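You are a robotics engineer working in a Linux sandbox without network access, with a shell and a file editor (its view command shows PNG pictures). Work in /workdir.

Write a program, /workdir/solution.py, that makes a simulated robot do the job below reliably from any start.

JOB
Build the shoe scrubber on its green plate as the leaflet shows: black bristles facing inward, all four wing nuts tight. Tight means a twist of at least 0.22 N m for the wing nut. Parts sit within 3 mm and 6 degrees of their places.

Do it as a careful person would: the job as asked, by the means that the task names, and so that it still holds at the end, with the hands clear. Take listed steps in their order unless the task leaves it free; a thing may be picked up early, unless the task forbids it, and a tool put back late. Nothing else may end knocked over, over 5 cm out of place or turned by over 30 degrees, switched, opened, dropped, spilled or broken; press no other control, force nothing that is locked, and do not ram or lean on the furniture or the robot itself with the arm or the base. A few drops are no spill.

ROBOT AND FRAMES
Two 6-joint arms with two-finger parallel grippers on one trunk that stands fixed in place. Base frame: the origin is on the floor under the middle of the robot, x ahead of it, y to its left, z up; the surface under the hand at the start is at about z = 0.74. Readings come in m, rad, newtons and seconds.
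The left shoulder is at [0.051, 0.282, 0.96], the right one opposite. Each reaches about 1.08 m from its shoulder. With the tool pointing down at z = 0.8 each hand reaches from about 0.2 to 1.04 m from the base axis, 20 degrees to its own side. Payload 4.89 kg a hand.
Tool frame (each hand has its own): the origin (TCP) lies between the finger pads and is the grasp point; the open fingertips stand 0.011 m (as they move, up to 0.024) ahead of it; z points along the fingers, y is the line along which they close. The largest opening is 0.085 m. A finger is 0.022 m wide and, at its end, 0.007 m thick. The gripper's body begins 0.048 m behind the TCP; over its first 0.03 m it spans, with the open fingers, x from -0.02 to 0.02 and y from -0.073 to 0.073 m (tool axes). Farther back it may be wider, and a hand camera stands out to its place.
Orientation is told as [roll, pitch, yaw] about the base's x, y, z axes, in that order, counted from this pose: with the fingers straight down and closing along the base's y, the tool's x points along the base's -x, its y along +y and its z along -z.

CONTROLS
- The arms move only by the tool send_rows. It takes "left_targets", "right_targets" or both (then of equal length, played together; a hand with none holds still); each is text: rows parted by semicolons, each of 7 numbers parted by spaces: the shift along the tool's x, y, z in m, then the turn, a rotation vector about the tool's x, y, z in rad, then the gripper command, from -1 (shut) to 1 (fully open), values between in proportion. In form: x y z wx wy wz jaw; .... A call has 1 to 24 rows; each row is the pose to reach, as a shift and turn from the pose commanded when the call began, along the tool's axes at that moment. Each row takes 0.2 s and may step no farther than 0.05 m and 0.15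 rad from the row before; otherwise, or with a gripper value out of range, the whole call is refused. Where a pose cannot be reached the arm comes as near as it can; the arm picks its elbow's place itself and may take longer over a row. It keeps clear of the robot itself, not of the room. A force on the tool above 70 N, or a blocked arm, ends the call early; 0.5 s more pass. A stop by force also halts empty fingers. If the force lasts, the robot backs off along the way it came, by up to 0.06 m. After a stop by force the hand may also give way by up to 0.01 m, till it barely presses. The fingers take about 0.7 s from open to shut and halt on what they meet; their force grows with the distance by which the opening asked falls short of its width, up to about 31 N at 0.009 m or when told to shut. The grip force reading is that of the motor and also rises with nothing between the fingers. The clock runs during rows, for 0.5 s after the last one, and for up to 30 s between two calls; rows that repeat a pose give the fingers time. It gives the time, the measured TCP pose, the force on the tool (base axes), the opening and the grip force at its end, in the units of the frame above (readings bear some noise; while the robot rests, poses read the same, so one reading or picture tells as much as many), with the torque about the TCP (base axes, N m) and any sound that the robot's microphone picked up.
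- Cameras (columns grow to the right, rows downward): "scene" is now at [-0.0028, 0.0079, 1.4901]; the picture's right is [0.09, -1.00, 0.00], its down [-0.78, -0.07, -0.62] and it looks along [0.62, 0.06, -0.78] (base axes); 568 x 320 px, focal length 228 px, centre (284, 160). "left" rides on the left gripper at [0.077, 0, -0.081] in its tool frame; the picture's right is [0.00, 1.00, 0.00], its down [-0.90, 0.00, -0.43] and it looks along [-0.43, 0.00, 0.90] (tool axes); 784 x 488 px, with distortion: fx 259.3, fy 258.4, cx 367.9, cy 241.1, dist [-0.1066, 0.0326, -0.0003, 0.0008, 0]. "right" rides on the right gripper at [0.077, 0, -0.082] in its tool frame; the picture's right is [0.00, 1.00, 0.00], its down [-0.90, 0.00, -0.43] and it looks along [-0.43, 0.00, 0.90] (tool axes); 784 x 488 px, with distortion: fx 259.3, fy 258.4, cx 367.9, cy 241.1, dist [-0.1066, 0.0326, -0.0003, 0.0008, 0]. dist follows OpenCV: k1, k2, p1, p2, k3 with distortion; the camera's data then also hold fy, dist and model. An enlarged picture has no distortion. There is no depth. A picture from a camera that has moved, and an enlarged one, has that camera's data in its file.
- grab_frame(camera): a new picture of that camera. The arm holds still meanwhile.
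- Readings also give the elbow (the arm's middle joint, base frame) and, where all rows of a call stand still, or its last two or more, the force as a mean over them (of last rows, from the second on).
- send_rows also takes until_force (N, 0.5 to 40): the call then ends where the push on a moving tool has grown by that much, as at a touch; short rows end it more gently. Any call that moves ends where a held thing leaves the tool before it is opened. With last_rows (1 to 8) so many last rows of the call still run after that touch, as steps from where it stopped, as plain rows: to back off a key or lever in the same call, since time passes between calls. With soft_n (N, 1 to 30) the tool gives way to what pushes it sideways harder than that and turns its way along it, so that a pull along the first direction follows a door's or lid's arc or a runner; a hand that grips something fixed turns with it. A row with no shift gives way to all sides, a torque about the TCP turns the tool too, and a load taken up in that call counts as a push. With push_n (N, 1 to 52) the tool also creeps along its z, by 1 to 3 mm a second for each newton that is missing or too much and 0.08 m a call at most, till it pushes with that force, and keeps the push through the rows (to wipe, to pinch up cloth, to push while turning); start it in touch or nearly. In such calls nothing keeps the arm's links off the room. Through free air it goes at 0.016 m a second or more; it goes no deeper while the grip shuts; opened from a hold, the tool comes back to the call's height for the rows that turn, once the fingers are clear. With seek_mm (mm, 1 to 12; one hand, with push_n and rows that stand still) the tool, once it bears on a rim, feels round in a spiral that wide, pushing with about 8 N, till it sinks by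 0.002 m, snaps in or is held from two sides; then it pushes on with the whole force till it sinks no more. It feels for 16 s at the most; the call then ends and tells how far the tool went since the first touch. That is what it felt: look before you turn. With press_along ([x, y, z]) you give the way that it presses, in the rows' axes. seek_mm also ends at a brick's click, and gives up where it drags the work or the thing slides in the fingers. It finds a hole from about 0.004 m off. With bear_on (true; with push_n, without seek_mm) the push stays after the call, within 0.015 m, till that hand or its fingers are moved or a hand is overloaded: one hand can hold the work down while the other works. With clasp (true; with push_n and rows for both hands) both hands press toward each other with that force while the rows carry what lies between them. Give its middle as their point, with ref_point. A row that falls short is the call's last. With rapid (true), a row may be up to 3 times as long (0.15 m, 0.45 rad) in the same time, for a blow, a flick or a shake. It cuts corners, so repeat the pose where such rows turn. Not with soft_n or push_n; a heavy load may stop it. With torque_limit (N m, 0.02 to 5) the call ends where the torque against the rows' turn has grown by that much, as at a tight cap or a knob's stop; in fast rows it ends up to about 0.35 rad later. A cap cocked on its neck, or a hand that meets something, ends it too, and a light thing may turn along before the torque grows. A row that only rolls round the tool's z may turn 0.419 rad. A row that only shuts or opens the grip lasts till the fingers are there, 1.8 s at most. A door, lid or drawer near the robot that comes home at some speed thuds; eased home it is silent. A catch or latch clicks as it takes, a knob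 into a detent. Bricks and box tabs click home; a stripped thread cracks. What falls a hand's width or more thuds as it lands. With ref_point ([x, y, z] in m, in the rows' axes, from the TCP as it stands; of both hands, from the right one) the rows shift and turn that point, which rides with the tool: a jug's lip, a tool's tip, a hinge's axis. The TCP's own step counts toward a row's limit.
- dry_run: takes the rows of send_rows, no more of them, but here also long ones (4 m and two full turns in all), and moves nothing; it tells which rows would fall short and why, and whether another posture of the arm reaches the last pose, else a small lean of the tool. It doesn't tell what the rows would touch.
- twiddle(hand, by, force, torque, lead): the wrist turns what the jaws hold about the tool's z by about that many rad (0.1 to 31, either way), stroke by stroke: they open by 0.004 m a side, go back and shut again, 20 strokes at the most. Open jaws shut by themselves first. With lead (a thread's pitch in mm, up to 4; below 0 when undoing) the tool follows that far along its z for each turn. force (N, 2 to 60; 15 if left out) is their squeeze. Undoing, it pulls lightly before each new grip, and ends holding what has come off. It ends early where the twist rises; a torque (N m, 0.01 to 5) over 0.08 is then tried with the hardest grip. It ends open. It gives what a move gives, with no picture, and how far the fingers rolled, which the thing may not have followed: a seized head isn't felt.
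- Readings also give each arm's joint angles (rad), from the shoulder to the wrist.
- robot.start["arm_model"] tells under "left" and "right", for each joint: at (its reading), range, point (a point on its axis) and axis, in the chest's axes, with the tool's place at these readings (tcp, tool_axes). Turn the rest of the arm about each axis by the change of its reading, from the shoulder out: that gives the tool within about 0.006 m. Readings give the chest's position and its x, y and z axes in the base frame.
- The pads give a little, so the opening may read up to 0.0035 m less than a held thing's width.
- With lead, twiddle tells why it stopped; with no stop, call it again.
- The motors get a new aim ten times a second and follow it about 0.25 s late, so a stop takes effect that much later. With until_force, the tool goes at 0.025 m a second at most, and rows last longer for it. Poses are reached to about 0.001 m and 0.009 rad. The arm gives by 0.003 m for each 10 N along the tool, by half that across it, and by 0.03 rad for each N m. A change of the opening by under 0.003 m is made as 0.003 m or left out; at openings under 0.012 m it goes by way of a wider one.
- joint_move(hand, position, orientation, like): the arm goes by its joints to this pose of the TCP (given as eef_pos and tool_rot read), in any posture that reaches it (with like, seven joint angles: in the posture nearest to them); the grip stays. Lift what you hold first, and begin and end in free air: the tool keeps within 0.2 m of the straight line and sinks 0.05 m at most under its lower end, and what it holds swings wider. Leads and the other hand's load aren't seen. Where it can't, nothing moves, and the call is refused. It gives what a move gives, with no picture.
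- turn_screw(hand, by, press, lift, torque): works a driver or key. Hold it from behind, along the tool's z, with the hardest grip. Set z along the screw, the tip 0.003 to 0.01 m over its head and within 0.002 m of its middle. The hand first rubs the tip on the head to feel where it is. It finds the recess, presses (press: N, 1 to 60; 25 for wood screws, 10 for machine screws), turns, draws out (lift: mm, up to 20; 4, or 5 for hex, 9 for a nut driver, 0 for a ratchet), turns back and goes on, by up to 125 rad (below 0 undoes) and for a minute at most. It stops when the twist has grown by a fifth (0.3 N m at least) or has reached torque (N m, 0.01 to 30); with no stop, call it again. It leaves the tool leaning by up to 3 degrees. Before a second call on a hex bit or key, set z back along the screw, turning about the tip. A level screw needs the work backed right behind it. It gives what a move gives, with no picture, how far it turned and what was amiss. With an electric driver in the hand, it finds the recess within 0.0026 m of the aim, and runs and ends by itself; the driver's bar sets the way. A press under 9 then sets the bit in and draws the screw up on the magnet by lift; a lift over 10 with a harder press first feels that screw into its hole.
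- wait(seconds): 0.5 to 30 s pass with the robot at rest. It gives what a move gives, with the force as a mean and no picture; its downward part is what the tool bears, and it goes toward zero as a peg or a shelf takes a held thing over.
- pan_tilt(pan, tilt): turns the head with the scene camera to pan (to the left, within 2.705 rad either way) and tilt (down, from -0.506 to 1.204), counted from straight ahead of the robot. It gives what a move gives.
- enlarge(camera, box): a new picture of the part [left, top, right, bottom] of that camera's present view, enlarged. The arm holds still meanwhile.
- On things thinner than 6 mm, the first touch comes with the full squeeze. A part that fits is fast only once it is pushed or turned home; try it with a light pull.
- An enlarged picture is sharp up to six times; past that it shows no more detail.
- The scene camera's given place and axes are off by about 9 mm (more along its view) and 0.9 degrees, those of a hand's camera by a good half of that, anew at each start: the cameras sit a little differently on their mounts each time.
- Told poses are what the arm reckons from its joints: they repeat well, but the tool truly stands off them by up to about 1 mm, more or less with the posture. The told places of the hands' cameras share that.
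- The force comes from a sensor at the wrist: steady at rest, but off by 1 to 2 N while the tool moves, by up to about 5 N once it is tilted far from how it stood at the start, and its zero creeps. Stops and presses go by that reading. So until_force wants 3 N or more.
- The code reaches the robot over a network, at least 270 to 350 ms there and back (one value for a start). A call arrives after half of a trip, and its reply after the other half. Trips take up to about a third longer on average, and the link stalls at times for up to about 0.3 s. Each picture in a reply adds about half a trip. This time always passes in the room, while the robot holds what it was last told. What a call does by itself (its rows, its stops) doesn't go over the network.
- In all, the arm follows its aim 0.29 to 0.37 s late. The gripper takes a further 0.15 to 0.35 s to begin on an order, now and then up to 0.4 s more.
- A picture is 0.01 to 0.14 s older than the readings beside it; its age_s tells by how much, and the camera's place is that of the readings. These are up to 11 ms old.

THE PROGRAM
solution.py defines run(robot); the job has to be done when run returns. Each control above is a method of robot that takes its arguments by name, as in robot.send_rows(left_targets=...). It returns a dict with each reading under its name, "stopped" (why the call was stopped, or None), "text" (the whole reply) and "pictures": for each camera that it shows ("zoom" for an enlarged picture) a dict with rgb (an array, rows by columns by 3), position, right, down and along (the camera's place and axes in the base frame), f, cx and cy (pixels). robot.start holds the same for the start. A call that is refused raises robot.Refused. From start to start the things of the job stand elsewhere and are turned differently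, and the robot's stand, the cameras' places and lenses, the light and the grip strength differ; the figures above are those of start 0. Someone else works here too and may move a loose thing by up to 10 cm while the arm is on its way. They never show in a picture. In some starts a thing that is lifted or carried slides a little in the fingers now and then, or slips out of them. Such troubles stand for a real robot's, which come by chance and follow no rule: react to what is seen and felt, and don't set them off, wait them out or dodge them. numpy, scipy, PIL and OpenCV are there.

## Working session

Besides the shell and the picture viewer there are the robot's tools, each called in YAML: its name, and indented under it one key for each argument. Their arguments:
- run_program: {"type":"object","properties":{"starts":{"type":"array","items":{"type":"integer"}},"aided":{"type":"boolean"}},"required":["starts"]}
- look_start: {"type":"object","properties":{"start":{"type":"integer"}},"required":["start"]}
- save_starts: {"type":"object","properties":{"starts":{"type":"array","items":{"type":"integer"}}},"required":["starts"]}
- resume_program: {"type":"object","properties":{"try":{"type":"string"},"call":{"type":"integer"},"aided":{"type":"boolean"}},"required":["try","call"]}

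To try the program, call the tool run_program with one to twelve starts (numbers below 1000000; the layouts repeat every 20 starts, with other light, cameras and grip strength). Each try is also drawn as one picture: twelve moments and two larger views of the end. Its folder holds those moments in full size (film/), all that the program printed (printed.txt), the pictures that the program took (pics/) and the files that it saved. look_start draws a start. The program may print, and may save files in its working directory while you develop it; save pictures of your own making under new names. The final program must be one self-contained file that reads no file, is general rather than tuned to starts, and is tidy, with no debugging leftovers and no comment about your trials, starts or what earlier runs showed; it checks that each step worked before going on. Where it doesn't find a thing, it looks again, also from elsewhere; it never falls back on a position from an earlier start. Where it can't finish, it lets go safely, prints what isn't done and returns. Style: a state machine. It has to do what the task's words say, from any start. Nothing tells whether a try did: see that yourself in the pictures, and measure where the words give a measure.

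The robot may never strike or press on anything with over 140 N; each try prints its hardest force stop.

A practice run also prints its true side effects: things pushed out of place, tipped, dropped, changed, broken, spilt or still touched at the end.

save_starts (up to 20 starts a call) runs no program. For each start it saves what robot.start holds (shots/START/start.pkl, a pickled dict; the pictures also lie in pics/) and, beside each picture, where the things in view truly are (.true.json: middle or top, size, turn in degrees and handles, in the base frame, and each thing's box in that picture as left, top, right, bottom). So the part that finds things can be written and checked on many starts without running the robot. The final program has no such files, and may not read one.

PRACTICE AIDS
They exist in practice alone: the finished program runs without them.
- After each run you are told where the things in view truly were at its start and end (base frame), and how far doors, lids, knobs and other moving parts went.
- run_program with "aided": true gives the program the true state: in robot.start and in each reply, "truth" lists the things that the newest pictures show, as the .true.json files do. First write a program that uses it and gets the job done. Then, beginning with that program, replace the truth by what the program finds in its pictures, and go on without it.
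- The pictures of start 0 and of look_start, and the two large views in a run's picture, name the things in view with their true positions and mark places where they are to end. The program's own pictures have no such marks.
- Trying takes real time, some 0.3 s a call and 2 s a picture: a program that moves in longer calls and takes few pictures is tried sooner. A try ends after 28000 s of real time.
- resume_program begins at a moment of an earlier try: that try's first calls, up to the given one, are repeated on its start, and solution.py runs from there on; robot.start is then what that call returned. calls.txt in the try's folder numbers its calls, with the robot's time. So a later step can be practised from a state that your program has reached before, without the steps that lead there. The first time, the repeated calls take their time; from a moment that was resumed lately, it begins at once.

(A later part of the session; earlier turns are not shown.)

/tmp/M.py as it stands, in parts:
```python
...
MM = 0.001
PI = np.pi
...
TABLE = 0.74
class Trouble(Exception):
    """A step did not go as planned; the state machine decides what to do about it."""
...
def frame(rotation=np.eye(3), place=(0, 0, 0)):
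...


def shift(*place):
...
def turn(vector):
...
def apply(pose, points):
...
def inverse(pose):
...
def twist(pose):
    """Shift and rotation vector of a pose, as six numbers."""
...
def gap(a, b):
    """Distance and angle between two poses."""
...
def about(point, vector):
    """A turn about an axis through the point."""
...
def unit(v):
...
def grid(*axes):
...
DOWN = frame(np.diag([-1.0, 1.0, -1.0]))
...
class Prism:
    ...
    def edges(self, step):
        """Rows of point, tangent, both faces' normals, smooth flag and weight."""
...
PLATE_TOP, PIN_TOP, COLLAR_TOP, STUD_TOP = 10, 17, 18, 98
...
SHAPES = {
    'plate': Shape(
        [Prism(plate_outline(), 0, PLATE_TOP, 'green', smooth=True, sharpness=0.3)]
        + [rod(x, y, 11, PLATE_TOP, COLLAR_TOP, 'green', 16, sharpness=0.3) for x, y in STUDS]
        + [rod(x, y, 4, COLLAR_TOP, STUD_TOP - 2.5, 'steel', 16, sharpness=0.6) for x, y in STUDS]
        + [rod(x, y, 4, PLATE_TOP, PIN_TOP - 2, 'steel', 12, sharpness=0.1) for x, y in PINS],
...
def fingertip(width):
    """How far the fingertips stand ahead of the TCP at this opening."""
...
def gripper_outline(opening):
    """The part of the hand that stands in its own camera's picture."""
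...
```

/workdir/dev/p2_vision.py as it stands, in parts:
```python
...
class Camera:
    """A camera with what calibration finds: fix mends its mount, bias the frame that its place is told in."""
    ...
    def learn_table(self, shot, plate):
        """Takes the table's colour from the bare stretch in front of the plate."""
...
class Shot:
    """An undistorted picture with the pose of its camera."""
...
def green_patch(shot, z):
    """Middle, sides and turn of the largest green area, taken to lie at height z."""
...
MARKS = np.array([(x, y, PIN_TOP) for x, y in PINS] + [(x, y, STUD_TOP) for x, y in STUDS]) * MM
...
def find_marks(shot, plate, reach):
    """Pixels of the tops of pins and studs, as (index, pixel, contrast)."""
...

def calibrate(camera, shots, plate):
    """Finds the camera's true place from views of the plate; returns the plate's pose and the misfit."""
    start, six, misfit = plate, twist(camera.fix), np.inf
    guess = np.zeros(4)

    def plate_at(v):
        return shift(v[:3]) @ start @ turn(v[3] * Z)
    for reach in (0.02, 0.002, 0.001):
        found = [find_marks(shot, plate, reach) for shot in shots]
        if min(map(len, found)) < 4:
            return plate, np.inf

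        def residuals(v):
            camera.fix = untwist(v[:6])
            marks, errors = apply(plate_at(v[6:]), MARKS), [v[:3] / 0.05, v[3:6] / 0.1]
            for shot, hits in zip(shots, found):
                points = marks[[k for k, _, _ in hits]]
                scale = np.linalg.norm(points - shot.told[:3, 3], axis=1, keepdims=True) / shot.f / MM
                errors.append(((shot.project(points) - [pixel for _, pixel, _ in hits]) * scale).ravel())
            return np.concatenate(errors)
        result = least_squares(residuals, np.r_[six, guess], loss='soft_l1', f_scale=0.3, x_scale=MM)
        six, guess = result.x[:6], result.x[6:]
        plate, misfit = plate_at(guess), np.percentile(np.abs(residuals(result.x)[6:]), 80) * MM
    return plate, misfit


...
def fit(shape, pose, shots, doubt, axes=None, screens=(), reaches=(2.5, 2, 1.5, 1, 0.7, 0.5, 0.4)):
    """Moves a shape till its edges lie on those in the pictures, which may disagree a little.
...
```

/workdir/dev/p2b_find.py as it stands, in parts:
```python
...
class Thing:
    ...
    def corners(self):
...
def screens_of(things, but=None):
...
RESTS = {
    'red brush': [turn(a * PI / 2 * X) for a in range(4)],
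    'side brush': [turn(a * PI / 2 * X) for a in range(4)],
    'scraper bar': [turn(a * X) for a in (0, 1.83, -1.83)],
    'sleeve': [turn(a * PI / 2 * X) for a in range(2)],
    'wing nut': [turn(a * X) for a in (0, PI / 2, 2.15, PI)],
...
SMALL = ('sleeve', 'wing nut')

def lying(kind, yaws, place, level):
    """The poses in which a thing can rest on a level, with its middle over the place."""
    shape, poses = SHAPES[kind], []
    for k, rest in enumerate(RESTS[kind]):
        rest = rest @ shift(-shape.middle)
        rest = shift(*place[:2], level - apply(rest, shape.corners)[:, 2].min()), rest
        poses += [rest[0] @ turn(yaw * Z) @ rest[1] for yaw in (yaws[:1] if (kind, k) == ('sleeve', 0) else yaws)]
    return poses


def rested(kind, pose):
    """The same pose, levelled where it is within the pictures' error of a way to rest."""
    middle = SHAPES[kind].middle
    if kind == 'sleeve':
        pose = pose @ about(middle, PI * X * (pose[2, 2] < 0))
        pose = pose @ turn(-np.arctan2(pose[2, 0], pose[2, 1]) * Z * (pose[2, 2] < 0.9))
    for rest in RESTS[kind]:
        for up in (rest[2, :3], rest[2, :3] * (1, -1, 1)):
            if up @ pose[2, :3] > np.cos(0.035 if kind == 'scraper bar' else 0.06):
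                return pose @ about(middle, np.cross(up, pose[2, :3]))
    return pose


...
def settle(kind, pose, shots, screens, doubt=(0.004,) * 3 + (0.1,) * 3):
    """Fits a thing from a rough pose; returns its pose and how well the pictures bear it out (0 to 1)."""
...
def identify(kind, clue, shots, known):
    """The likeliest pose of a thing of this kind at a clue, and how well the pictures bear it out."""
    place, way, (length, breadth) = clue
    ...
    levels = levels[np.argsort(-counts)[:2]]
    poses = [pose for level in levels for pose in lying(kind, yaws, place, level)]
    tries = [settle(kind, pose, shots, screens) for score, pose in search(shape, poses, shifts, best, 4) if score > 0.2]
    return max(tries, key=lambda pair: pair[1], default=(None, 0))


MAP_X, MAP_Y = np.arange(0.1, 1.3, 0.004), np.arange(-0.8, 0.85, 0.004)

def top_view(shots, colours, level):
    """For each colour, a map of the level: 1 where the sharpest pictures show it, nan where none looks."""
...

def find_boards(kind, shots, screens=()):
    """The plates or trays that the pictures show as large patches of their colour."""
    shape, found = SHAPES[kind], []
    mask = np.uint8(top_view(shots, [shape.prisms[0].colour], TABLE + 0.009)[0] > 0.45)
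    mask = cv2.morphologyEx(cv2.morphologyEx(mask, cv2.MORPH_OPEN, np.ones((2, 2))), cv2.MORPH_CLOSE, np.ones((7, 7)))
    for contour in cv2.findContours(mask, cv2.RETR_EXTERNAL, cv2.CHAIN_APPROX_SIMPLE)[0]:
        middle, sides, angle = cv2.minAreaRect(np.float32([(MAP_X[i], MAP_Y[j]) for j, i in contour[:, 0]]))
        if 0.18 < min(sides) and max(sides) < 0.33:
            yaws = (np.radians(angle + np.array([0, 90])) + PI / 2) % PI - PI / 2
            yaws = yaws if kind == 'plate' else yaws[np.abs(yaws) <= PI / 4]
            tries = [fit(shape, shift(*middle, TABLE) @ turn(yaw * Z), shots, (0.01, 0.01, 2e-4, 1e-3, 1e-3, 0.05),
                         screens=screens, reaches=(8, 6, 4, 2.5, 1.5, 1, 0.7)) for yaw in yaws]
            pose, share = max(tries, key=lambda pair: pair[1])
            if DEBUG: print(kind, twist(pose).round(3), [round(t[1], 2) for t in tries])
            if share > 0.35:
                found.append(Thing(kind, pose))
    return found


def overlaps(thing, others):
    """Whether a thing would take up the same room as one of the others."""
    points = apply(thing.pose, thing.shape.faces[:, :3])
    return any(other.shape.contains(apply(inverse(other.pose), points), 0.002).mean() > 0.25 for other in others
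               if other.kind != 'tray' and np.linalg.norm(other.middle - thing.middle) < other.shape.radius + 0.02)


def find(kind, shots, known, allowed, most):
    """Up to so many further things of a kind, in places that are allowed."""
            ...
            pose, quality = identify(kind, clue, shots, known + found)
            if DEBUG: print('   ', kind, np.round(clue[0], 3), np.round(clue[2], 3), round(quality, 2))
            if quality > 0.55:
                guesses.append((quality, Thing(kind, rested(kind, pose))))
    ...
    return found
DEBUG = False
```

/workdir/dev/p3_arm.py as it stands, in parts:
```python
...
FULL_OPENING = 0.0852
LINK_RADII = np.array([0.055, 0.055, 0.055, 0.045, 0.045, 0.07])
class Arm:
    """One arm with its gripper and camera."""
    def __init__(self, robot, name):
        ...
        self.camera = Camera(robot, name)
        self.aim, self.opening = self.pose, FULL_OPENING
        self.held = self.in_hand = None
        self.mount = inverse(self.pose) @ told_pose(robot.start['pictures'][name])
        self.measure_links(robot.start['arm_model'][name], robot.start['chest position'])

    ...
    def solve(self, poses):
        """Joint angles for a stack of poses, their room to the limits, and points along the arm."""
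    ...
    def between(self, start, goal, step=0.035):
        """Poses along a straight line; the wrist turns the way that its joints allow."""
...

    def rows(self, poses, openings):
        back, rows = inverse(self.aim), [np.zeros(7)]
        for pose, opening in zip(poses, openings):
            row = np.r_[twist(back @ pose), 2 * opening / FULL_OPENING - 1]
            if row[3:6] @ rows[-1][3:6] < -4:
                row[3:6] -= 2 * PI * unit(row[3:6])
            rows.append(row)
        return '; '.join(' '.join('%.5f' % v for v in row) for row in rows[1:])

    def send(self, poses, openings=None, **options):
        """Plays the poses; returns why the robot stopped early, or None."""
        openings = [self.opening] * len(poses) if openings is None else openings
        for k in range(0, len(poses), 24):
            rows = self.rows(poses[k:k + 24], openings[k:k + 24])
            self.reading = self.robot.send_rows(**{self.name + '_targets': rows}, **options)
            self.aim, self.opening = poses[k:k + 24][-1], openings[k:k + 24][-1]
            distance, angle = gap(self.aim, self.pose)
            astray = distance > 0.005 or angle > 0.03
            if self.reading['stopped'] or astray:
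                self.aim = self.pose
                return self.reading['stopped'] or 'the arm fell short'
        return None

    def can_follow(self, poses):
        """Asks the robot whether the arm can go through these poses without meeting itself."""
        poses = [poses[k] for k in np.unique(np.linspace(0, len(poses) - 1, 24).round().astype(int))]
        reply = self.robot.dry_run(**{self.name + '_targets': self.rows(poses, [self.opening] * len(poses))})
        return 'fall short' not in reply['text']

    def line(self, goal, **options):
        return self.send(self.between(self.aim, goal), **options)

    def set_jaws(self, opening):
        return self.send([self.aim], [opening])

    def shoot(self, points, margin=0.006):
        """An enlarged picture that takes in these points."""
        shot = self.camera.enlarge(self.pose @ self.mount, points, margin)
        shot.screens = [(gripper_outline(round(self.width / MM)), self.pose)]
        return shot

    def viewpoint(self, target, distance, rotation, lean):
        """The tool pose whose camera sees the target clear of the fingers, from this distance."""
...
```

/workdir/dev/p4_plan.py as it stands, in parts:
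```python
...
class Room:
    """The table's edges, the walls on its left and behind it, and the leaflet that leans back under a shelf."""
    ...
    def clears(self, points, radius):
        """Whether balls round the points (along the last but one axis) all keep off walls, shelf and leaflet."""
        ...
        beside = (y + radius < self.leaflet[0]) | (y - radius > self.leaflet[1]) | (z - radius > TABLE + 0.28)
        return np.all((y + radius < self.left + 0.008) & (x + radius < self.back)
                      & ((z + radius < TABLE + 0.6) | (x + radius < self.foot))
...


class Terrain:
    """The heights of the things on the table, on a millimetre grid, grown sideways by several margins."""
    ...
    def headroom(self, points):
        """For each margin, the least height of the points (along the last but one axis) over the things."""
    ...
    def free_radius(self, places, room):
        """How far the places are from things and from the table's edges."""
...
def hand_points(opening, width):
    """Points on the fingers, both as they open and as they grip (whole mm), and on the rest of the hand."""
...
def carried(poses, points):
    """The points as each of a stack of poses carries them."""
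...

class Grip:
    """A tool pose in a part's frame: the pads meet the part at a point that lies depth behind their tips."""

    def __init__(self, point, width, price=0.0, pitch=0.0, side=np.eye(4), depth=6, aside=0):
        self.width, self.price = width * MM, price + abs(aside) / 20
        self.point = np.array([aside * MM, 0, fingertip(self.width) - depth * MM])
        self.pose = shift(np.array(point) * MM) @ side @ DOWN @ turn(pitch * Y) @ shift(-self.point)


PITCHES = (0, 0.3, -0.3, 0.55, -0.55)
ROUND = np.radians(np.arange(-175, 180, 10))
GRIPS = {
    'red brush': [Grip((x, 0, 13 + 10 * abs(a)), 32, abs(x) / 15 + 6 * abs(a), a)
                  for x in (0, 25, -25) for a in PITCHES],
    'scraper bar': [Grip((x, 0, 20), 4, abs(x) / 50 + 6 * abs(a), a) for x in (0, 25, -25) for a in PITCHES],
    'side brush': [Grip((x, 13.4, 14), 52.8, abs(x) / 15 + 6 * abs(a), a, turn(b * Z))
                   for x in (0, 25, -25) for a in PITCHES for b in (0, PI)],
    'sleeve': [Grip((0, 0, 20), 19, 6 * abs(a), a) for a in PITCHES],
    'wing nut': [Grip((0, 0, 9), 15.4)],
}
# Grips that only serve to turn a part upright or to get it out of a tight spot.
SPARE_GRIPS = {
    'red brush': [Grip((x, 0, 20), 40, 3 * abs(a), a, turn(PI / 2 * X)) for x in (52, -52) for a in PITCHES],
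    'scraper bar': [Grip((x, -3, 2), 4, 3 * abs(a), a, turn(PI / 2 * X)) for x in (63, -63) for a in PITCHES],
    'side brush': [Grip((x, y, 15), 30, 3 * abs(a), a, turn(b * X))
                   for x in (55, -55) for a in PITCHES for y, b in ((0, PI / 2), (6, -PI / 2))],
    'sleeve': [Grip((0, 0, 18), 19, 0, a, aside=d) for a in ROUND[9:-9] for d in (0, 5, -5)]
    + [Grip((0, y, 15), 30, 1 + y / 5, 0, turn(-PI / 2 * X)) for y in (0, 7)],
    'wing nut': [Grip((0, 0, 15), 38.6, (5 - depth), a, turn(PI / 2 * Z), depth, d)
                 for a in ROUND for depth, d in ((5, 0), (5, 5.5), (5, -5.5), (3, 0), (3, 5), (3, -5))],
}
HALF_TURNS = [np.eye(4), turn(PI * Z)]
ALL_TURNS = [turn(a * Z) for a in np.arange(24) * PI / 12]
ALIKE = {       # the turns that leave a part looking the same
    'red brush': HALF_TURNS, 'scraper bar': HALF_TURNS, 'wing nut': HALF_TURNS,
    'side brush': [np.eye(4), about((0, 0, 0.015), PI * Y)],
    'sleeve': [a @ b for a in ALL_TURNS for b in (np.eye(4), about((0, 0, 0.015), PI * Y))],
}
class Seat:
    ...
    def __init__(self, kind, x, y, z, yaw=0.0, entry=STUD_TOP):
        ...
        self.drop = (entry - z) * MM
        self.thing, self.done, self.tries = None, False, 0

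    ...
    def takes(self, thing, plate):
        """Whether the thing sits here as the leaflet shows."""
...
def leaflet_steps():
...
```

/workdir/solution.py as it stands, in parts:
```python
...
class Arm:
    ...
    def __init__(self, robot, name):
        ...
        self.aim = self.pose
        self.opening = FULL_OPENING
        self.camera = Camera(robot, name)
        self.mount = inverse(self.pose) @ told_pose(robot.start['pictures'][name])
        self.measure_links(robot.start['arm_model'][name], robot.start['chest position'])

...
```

View /workdir/pics/a.png

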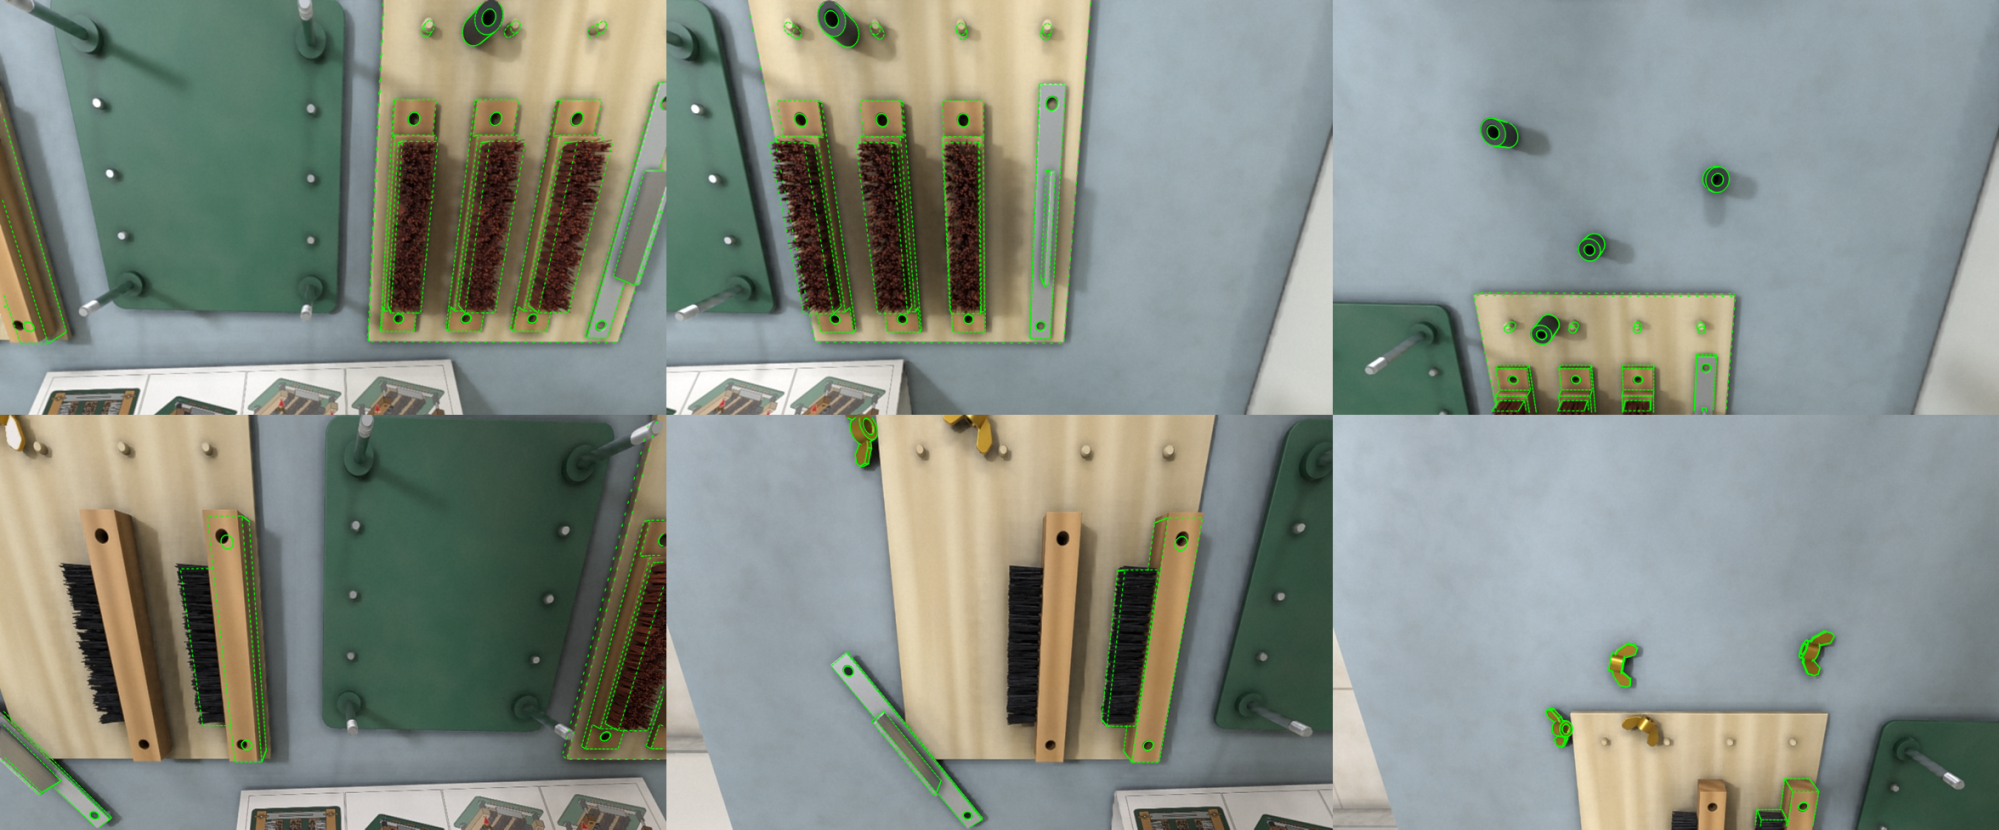

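```bash
cd /workdir/dev && python - <<'E'
s=open('p2b_find.py').read()
a=s.index("def find_boards"); b=s.index("def overlaps")
s=s[:a]+'''def find_boards(kind, shots, screens=()):
    """The plates or trays that the pictures show as large patches of their colour."""
    shape, found = SHAPES[kind], []
    mask = np.uint8(top_view(shots, [shape.prisms[0].colour], TABLE + 0.009)[0] > 0.45)
    mask = cv2.morphologyEx(cv2.morphologyEx(mask, cv2.MORPH_OPEN, np.ones((2, 2))), cv2.MORPH_CLOSE, np.ones((7, 7)))
    for contour in cv2.findContours(mask, cv2.RETR_EXTERNAL, cv2.CHAIN_APPROX_SIMPLE)[0]:
        middle, sides, angle = cv2.minAreaRect(np.float32([(MAP_X[i], MAP_Y[j]) for j, i in contour[:, 0]]))
        if min(sides) < 0.18 or max(sides) > 0.36:
            continue
        tries = []
        for yaw, size in ((np.radians(angle), sides), (np.radians(angle + 90), sides[::-1])):
            if kind == 'plate' or abs(np.cos(yaw)) > 0.7:
                rough = shift(*middle, TABLE) @ turn(((yaw + PI / 2) % PI - PI / 2) * Z)
                excess = np.array(size) / 2 - shape.corners.max(0)[:2]
                tries += [fit(shape, rough @ shift(corner), shots, (0.01, 0.01, 2e-4, 1e-3, 1e-3, 0.05),
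                              screens=screens, reaches=(8, 6, 4, 2.5, 1.5, 1, 0.7))
                          for corner in grid(*[(-v, v) if abs(v) > 0.005 else (0,) for v in excess], [0])]
        pose, share = max(tries, key=lambda pair: pair[1])
        if share > 0.35:
            found.append(Thing(kind, pose))
    return found


'''+s[b:]
s=s.replace("            if DEBUG: print('   ', kind, np.round(clue[0], 3), np.round(clue[2], 3), round(quality, 2))\n","").replace("DEBUG = False\n","")
open('p2b_find.py','w').write(s)

s=open('p3_arm.py').read()
s=s.replace("""        self.aim, self.opening = self.pose, FULL_OPENING
        self.held = self.in_hand = None
""","""        self.opening = FULL_OPENING
        self.held = self.grip = self.in_hand = None
        self.park = shift(0.28, 0.41 * self.side, 1.1) @ DOWN
""")
a=s.index("    def rows(self"); b=s.index("    def shoot(")
s=s[:a]+'''    def rows(self, poses, openings):
        back, rows = inverse(self.pose), [np.zeros(7)]
        for pose, opening in zip(poses, openings):
            row = np.r_[twist(back @ pose), 2 * opening / FULL_OPENING - 1]
            if row[3:6] @ rows[-1][3:6] < -4:
                row[3:6] -= 2 * PI * unit(row[3:6])
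            rows.append(row)
        return '; '.join(' '.join('%.5f' % v for v in row) for row in rows[1:])

    def send(self, poses, openings=None, **options):
        """Plays the poses; returns why the robot stopped early, or None."""
        openings = [self.opening] * len(poses) if openings is None else openings
        for k in range(0, len(poses), 24):
            rows = self.rows(poses[k:k + 24], openings[k:k + 24])
            self.reading = self.robot.send_rows(**{self.name + '_targets': rows}, **options)
            self.opening = openings[k:k + 24][-1]
            distance, angle = gap(poses[k:k + 24][-1], self.pose)
            if self.reading['stopped'] or distance > 0.006 or angle > 0.04:
                return self.reading['stopped'] or 'the arm fell short'
        return None

    def follow(self, poses):
        """Goes through poses that should all be in free air."""
        stop = self.send(poses)
        if stop:
            raise Trouble(stop)

    def line(self, goal):
        self.follow(self.between(self.pose, goal))

    def line_exactly(self, goal):
        self.line(goal)
        for _ in range(2):
            distance, angle = gap(self.pose, goal)
            if distance > 0.25 * MM or angle > 0.002:
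                self.line(goal)

    def feel(self, goal, force=4):
        """Creeps toward the goal; returns whether the hand met something first."""
        return self.send(self.between(self.pose, goal, 0.004), until_force=force) is not None

    def set_jaws(self, opening):
        self.send([self.pose], [min(opening, FULL_OPENING)])

    def holds(self, width):
        """Whether the shut jaws have something of about this width between them."""
        return max(width - 0.007, 0.4 * width) < self.width < width + 0.003

'''+s[b:]
open('p3_arm.py','w').write(s)

s=open('p4_plan.py').read()
s=s.replace("(y + radius < self.left + 0.008)","(y + radius < self.left - 0.005)")
a=s.index("class Grip:"); b=s.index("HALF_TURNS =")
s=s[:a]+'''class Grip:
    """A tool pose in a part's frame: the pads meet the part at a point that lies depth behind their tips."""

    def __init__(self, flip, point, width, price=0.0, pitch=0.0, side=np.eye(4), depth=6, aside=0):
        self.width, self.price = width * MM, price + abs(aside) / 20
        self.point = np.array([aside * MM, 0, fingertip(self.width) - depth * MM])
        self.pose = shift(np.array(point) * MM) @ side @ DOWN @ turn(pitch * Y) @ flip @ shift(-self.point)


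HALF_TURNS = [np.eye(4), turn(PI * Z)]
ALL_TURNS = [turn(a * Z) for a in np.arange(24) * PI / 12]
PITCHES = [(flip, a) for flip in HALF_TURNS for a in (0, 0.3, -0.3, 0.55, -0.55)]
ROUND = [(flip, a) for flip in HALF_TURNS for a in np.radians(np.arange(-175, 180, 10))]
GRIPS = {
    'red brush': [Grip(f, (x, 0, 13 + 10 * abs(a)), 32, abs(x) / 15 + 6 * abs(a), a)
                  for x in (0, 25, -25) for f, a in PITCHES],
    'scraper bar': [Grip(f, (x, 0, 20), 4, abs(x) / 50 + 6 * abs(a), a) for x in (0, 25, -25) for f, a in PITCHES],
    'side brush': [Grip(f, (x, 13.4, 14), 52.8, abs(x) / 15 + 6 * abs(a), a) for x in (0, 25, -25) for f, a in PITCHES],
    'sleeve': [Grip(f, (0, 0, 20), 19, 6 * abs(a), a) for f, a in PITCHES[:5]],
    'wing nut': [Grip(np.eye(4), (0, 0, 9), 15.4)],
}
# Grips that only serve to turn a part upright or to get it out of a tight spot.
SPARE_GRIPS = {
    'red brush': [Grip(f, (x, 0, 20), 40, 3 * abs(a), a, turn(PI / 2 * X)) for x in (52, -52) for f, a in PITCHES],
    'scraper bar': [Grip(f, (x, -3, 2), 4, 3 * abs(a), a, turn(PI / 2 * X)) for x in (63, -63) for f, a in PITCHES],
    'side brush': [Grip(f, (x, y, 15), 30, 3 * abs(a), a, turn(b * X))
                   for x in (55, -55) for f, a in PITCHES for y, b in ((0, PI / 2), (6, -PI / 2))],
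    'sleeve': [Grip(f, (0, 0, 18), 19, 0, a, aside=d) for f, a in ROUND[9:27] for d in (0, 5, -5)]
    + [Grip(f, (0, y, 15), 30, 1 + y / 5, 0, turn(-PI / 2 * X)) for f in HALF_TURNS for y in (0, 7)],
    'wing nut': [Grip(f, (0, 0, 15), 38.6, 5 - depth, a, turn(PI / 2 * Z), depth, d)
                 for f, a in ROUND[:36] for depth, d in ((5, 0), (5, 5.5), (5, -5.5), (3, 0), (3, 5), (3, -5))],
}
'''+s[s.index("ALIKE = {"):]
s=s.replace("self.thing, self.done, self.tries = None, False, 0","self.thing, self.done = None, False")
open('p4_plan.py','w').write(s)
E
cat > p4b_bench.py <<'E'


# ---------------------------------------------------------------- getting about

HAND_BALLS = np.array([(0, 0, -0.01, 0.04), (0, 0, -0.08, 0.07), (0.08, 0, -0.1, 0.03), (0, 0, -0.19, 0.05)])
SLACKS = np.array([20, 14, 10, 7, 5]) * MM      # how much wider than a part the jaws may open
LEAST_OPENING = 0.013


def upward(tool):
    """The way up that lies in the plane of the pads."""
    return unit(Z - tool[2, 1] * tool[:3, 1])


def at_height(pose, least):
    return shift(max(0, least - pose[2, 3]) * Z) @ pose


class Bench:
    """What is known of the things on the table, and how the arms get about over them."""

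    def __init__(self, arms, room, plate):
        self.arms, self.room, self.plate = arms, room, plate
        self.things = [plate]
        self.mapped = None, None

    def other(self, arm):
        return self.arms[arm is self.arms[0]]

    def terrain(self, but=None):
        things = [thing for thing in self.things if thing is not but]
        key = [thing.pose.tobytes() for thing in things]
        if key != self.mapped[0]:
            self.mapped = key, Terrain(things)
        return self.mapped[1]

    def ease(self, arm, poses):
        """The joints' room to their limits; none where hand or arm would meet the room, the studs or the other arm."""
        _, ease, links = arm.solve(poses)
        balls = np.concatenate([links, carried(poses, HAND_BALLS[:, :3])], 1)
        other = self.other(arm)
        parked = np.vstack([other.solve(other.park[None])[2][0], apply(other.park, HAND_BALLS[:, :3])])
        over_plate = np.linalg.norm(links[..., :2] - self.plate.pose[:2, 3], axis=2) < 0.22
        free = (self.room.clears(balls, np.r_[LINK_RADII, HAND_BALLS[:, 3]])
                & np.all(links[..., 2] - LINK_RADII > TABLE + np.where(over_plate, 0.11, 0.065), 1)
                & (np.linalg.norm(balls[:, :, None] - parked, axis=3).min((1, 2)) > 0.18))
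        return np.where(free, ease, -1)

    def hand_price(self, poses, width, slack, but):
        """The price of how near the fingers and the rest of the hand come to the things."""
        opening = np.clip(width + slack, LEAST_OPENING, FULL_OPENING)
        fingers, body = (self.terrain(but).headroom(carried(poses, points))
                         for points in hand_points(round(opening / MM), round(width / MM)))
        return (Terrain.PRICES[np.sum(fingers > 0.7 * MM, 0)] + 3 * np.exp(-np.abs(fingers[0]) / 0.002)
                + Terrain.PRICES[[0, 0, 0, 1, 3, 5]][np.sum(body > 0.005, 0)] + 3 * np.exp(-np.abs(body[0]) / 0.008))

    def rate(self, arm, poses, width=FULL_OPENING, but=None):
        """A price for each tool pose: low where arm and hand have room, infinite where they can't go."""
        prices = np.full(len(poses), np.inf)
        kept = np.flatnonzero(poses[:, 2, 2] < -np.cos(1.0))
        if len(kept):
            raised = poses[kept]
            raised[:, 2, 3] = np.maximum(raised[:, 2, 3], TABLE + 0.17)
            ease = np.minimum(self.ease(arm, poses[kept]), self.ease(arm, raised))
            kept, ease = kept[ease > 0.04], ease[ease > 0.04]
        if len(kept):
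            poses = poses[kept]
            prices[kept] = (0.3 / ease + 0.2 * np.abs(arm.solve(poses)[0][:, 5]) + 3 * (1 + poses[:, 2, 2])
                            + 5 * np.abs(poses[:, 2, 1]) + 6 * np.maximum(0, -arm.side * poses[:, 1, 3])
                            + self.hand_price(poses, width, SLACKS[-1], but))
        return prices

    def opening_for(self, pose, width, but=None):
        """The widest opening round a part for which the neighbours leave room."""
        prices = np.array([self.hand_price(pose[None], width, slack, but)[0] for slack in SLACKS])
        best = np.argmin(np.minimum(prices, 99) + 0.035 / SLACKS)
        return np.clip(width + SLACKS[best if np.isfinite(prices[best]) else -1], LEAST_OPENING, FULL_OPENING)

    def load(self, arm):
        """Points on what the hand holds, in the tool's frame."""
        return apply(arm.in_hand, arm.held.shape.edges[::3, :3]) if arm.held else np.zeros((0, 3))

    def floor(self, arm, poses):
        """The height of the tool at which hand and load pass over everything along these poses."""
        poses, size = np.array(poses), round(arm.width / MM)
        points = carried(poses, np.vstack([*hand_points(size, size), self.load(arm)]))
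        spare = np.minimum(self.terrain().headroom(points)[-1] - 0.022, points[..., 2].min(1) - TABLE - 0.055)
        return np.max(poses[:, 2, 3] - spare)

    def route(self, arm, stops):
        """Poses up from the first stop, over the others and down to the last; None if the arm can't take them."""
        def through(poses, step=0.035):
            return [pose for a, b in zip(poses, poses[1:]) if sum(gap(a, b)) > 1e-4
                    for pose in arm.between(a, b, step)] or [poses[-1]]
        floor = self.floor(arm, [stops[0]] + through(stops, 0.015))
        raised = [at_height(stop, floor) for stop in stops]
        crossing = np.array(through(raised)[:-1])
        if len(crossing) and not (np.all(self.ease(arm, crossing) > 0)
                                  and self.room.clears(carried(crossing, self.load(arm)), 0.005).all()):
            return None
        return through([stops[0], *raised, stops[-1]])

    def travel(self, arm, goal):
        other = self.other(arm)
        if not other.held and goal is not arm.park:
            self.park(other)
        start, middle = arm.pose, (self.plate.pose[0, 3] - 0.2, 0.15 * arm.side, TABLE + 0.2)
        for stops in ([], [frame(goal[:3, :3], start[:3, 3])], [frame(start[:3, :3], goal[:3, 3])],
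                      [frame(start[:3, :3], middle), frame(goal[:3, :3], middle)]):
            poses = self.route(arm, [start, *stops, goal])
            if poses:
                return arm.follow(poses)
        raise Trouble('there is no free way for the %s arm' % arm.name)

    def park(self, arm):
        if gap(arm.pose, arm.park)[0] > 0.02:
            self.travel(arm, arm.park)

    def view_from(self, arm, target, distance, rotation, lean):
        """Brings the hand's camera to look at a target, as nearly as asked as the arm can; tells if it could."""
        changes = grid([0, -0.15, -0.3, -0.5, 0.15], [0, 0.15, -0.15, 0.3, -0.3], [0, 0.4, -0.4], [0, 0.05])
        poses = np.array([arm.viewpoint(target, distance + back, turn((roll, pitch, 0)) @ turn(yaw * Z) @ rotation, lean)
                          for pitch, roll, yaw, back in changes])
        prices = self.rate(arm, poses) + np.abs(changes) @ (12, 14, 6, 40)
        if np.isinf(prices.min()):
            return False
        self.travel(arm, poses[prices.argmin()])
        if arm.opening < FULL_OPENING:
            arm.set_jaws(FULL_OPENING)
        return True

    def free_places(self, count):
        """Bare places in front of the plate, the roomiest and most central first."""
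        wanted = self.plate.pose[:3, 3] * (1, 0.7, 1) - 0.23 * X
        places = wanted + grid(np.arange(-0.12, 0.1, 0.02), np.arange(-0.3, 0.31, 0.02), [0])
        merit = (np.minimum(self.terrain().free_radius(places, self.room), 0.125)
                 - 0.15 * np.linalg.norm(places - wanted, axis=1))
        chosen = []
        for _ in range(count):
            chosen.append(places[merit.argmax()])
            merit[np.linalg.norm(places - chosen[-1], axis=1) < 0.05] = -np.inf
        return chosen

    def bare_under(self, shape, poses):
        """For which poses of a part there is bare table under it and round it."""
        points = carried(poses, shape.edges[::3, :3])
        points[..., 2] = TABLE + MM
        return (self.terrain().headroom(points)[-1] > 0) & (points[..., 0].min(1) > self.room.front + 0.02)
E
cat > p5_job.py <<'E'


# ---------------------------------------------------------------- the job

CALIBRATION_VIEWS = [(0, -0.15, 0), (0, -0.15, 1.4), (-0.4, -0.1, 0), (0, -0.55, 0), (0, -0.15, -1.4), (0.25, -0.25, 0)]
SURVEY_VIEWS = [(-0.38, 0.12), (-0.11, 0.12), (-0.11, 0.36), (-0.38, 0.36)]
SURVEY_NUDGES = [(0, 0), (-0.05, 0.05), (0.06, -0.04), (0.02, 0.1)]
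SEARCH_ORDER = ('side brush', 'red brush', 'wing nut', 'sleeve', 'scraper bar')
THREAD_LEAD = 1.25 * MM
MOST_TROUBLES, MOST_PICKS = 30, 70


class Job:
    """The state machine: each state is a method that returns the next one, or None at the end."""

    def __init__(self, robot):
        self.robot = robot
        self.arms = [Arm(robot, 'left'), Arm(robot, 'right')]
        self.head = Camera(robot, 'scene')
        self.steps = leaflet_steps()
        self.seats = [seat for step in self.steps for seat in step]
        self.bench = self.plate = self.overview = None
        self.arm = self.thing = self.grip = self.lean = self.seat = self.goal = None
        self.uncalibrated = list(self.arms)
        self.surveys = self.troubles = self.picks = 0

    def run(self):
        state = self.locate
        while state:
            try:
                state = state()
            except (Trouble, self.robot.Refused) as trouble:
                print('%s: %s' % (state.__name__, trouble))
                self.troubles += 1
                state = self.recover if self.troubles <= MOST_TROUBLES and self.picks <= MOST_PICKS else self.finish

    # ------------------------------------------------------------ what is known

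    @property
    def open_seats(self):
        """The empty seats of the leaflet's first unfinished step."""
        return next((seats for step in self.steps if (seats := [seat for seat in step if not seat.done])), [])

    def loose(self, kind):
        return [thing for thing in self.bench.things
                if thing.kind == kind and all(thing is not seat.thing for seat in self.seats)]

    def others(self, thing):
        return [other for other in self.bench.things if other is not thing]

    def move_plate(self, pose):
        change = pose @ inverse(self.plate.pose)
        for thing in [self.plate] + [seat.thing for seat in self.seats if seat.thing]:
            thing.pose = change @ thing.pose

    def plate_screens(self):
        return screens_of([seat.thing for seat in self.seats if seat.thing])

    def measure_held(self, arm, depth_doubt=0.004):
        """Finds how the part sits in the hand; tells whether the picture made that clear."""
        shape, pose, axes = arm.held.shape, arm.pose @ arm.in_hand, arm.pose @ shift(arm.grip.point)
        shot = arm.shoot(apply(pose, shape.corners), 0.012)
        doubt = (0.001, 0.001, depth_doubt, 0.03, 0.1, 0.02)
        best, share = fit(shape, pose, [shot], doubt, axes)
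        if share < 0.7:
            for down, along, swing in grid([0, 0.005, 0.01, 0.015], [0, 0.006, -0.006], [0, 0.12, -0.12]):
                start = shift(along * axes[:3, 0] - down * Z) @ about(axes[:3, 3], swing * axes[:3, 1]) @ pose
                found = fit(shape, start, [shot], (0.003, *doubt[1:]), axes)
                best, share = found if found[1] > share + 0.03 else (best, share)
        if share > 0.45:
            arm.in_hand = inverse(arm.pose) @ best
        return share > 0.45

    # ------------------------------------------------------------ plans

    def outlets(self, arm, kind):
        """Where a hand can take a part of this kind: (price, state, poses of the part), the cheapest first."""
        shape, seats = SHAPES[kind], [seat for seat in self.open_seats if seat.kind == kind]
        found = [(0, self.insert, [pose for seat in seats for pose in seat.poses(self.plate.pose)])]
        places = self.bench.free_places(3)
        if kind not in SMALL:
            middle = shift(*places[0][:2], TABLE + 0.17) @ turn(arm.side * PI / 4 * X)
            found.append((12, self.hand_over, [middle @ same for same in ALIKE[kind]]))
        for k, rest in enumerate(RESTS[kind]):
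            yaws = np.arange(12) * PI / 6 if k == 0 else np.array([0, PI]) + PI / 2 * (kind in SMALL)
            poses = np.array([resting(kind, turn(yaw * Z) @ rest, place, TABLE) for place in places for yaw in yaws])
            found.append((40 + 8 * k if k else 10, self.set_down, poses[self.bench.bare_under(shape, poses)]))
        return sorted((outlet for outlet in found if len(outlet[2])), key=lambda outlet: outlet[0])

    def onward(self, arm, kind, grip, in_hand, outlets, limit=np.inf):
        """The cheapest way on for a part in this grip: price, state and the part's pose."""
        best = limit, None, None
        for price, state, poses in outlets:
            if price < best[0] and state != (self.hand_over if grip in GRIPS[kind] else self.insert):
                prices = price + self.bench.rate(arm, np.array(poses) @ inverse(in_hand), grip.width)
                best = (prices.min(), state, poses[prices.argmin()]) if prices.min() < best[0] else best
        return best if best[1] else (np.inf, None, None)

    def best_pick(self, thing):
        """The cheapest way to take up a part and bring it on: price, arm, grip, the part's like pose and a lean."""
        kind, options = thing.kind, []
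        leans = [0] if kind in SMALL else [0, 0.15, -0.15, 0.3, -0.3]
        ways = [(same, lean) for same in ALIKE[kind] for lean in leans]
        for grip in GRIPS[kind] + SPARE_GRIPS[kind]:
            tilted = {lean: grip.pose @ about(grip.point, lean * X) for lean in leans}
            poses = np.array([thing.pose @ same @ tilted[lean] for same, lean in ways])
            for arm in self.arms:
                prices = self.bench.rate(arm, poses, grip.width, thing) + [50 * abs(lean) for _, lean in ways]
                options.append((grip.price + prices.min(), arm, grip, *ways[prices.argmin()]))
        outlets = {arm: self.outlets(arm, kind) for arm in self.arms}
        best = (np.inf,)
        for price, arm, grip, same, lean in sorted(options, key=lambda option: option[0]):
            if price < best[0]:
                price += self.onward(arm, kind, grip, inverse(grip.pose), outlets[arm], best[0] - price)[0]
                best = (price, arm, grip, thing.pose @ same, lean) if price < best[0] else best
        return best

    # ------------------------------------------------------------ states: getting to know the bench

    def locate(self):
        """Finds the plate and the room with the head's camera."""
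        for arm in self.arms:
            arm.line(arm.park)
        for pan in (0, 0.5, -0.5):
            self.robot.pan_tilt(pan=pan + 0.03 * self.troubles, tilt=0.9)
            self.overview = Shot(self.robot.grab_frame(camera='scene')['pictures']['scene'], self.head)
            patch = green_patch(self.overview, TABLE + PLATE_TOP * MM)
            if patch and 0.17 < patch[1].min() and patch[1].max() < 0.33:
                self.plate = Thing('plate', shift(*patch[0], TABLE) @ turn(patch[2] * Z))
                self.head.learn_table(self.overview, self.plate.pose)
                self.bench = Bench(self.arms, Room([self.overview], self.plate.pose), self.plate)
                self.uncalibrated = list(self.arms)
                return self.calibrate
        raise Trouble('the green plate is not in sight')

    def calibrate(self):
        """Finds a hand camera's true place from six views of the plate, and ties its frame to the plate."""
        arm, shots, plate = self.uncalibrated[0], [], self.plate.pose
        arm.camera.fix, arm.camera.bias = np.eye(4), np.eye(4)
        for roll, pitch, yaw in CALIBRATION_VIEWS:
            rotation = turn((roll * arm.side, pitch, 0)) @ turn(yaw * arm.side * Z) @ DOWN
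            if not self.bench.view_from(arm, plate[:3, 3] + 0.04 * Z, 0.29, rotation, 0.12):
                continue
            if not shots:
                plate = rough_plate(arm.shoot(plate[:3, 3] + grid([-0.15, 0.15], [-0.15, 0.15], [0]), 0))
            shots.append(arm.shoot(apply(plate, MARKS), 0.018))
        plate, misfit = calibrate(arm.camera, shots, plate) if len(shots) > 3 else (plate, np.inf)
        if misfit > 0.7 * MM:
            raise Trouble('the views of the plate do not agree')
        if arm is self.arms[0]:
            self.head.bias = shift(*(plate[:2, 3] - self.plate.pose[:2, 3]), 0) @ self.head.bias
            self.plate.pose = frame(plate[:3, :3], (*plate[:2, 3], TABLE))
        if np.linalg.norm((self.plate.pose - plate)[:2, 3]) > 0.005:
            raise Trouble('the hands see the plate in different places')
        arm.camera.bias = shift((self.plate.pose - plate)[:3, 3])
        self.uncalibrated.pop(0)
        return self.calibrate if self.uncalibrated else self.survey

    def survey(self):
        """Looks over the whole table, each time from other places, and finds what is not yet built in."""
        bench, shots = self.bench, []
        nudge = SURVEY_NUDGES[self.surveys % len(SURVEY_NUDGES)]
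        self.surveys += 1
        for arm in self.arms:
            for ahead, aside in np.add(SURVEY_VIEWS, nudge):
                target = np.array([bench.room.foot + ahead, self.plate.pose[1, 3] + arm.side * aside, TABLE])
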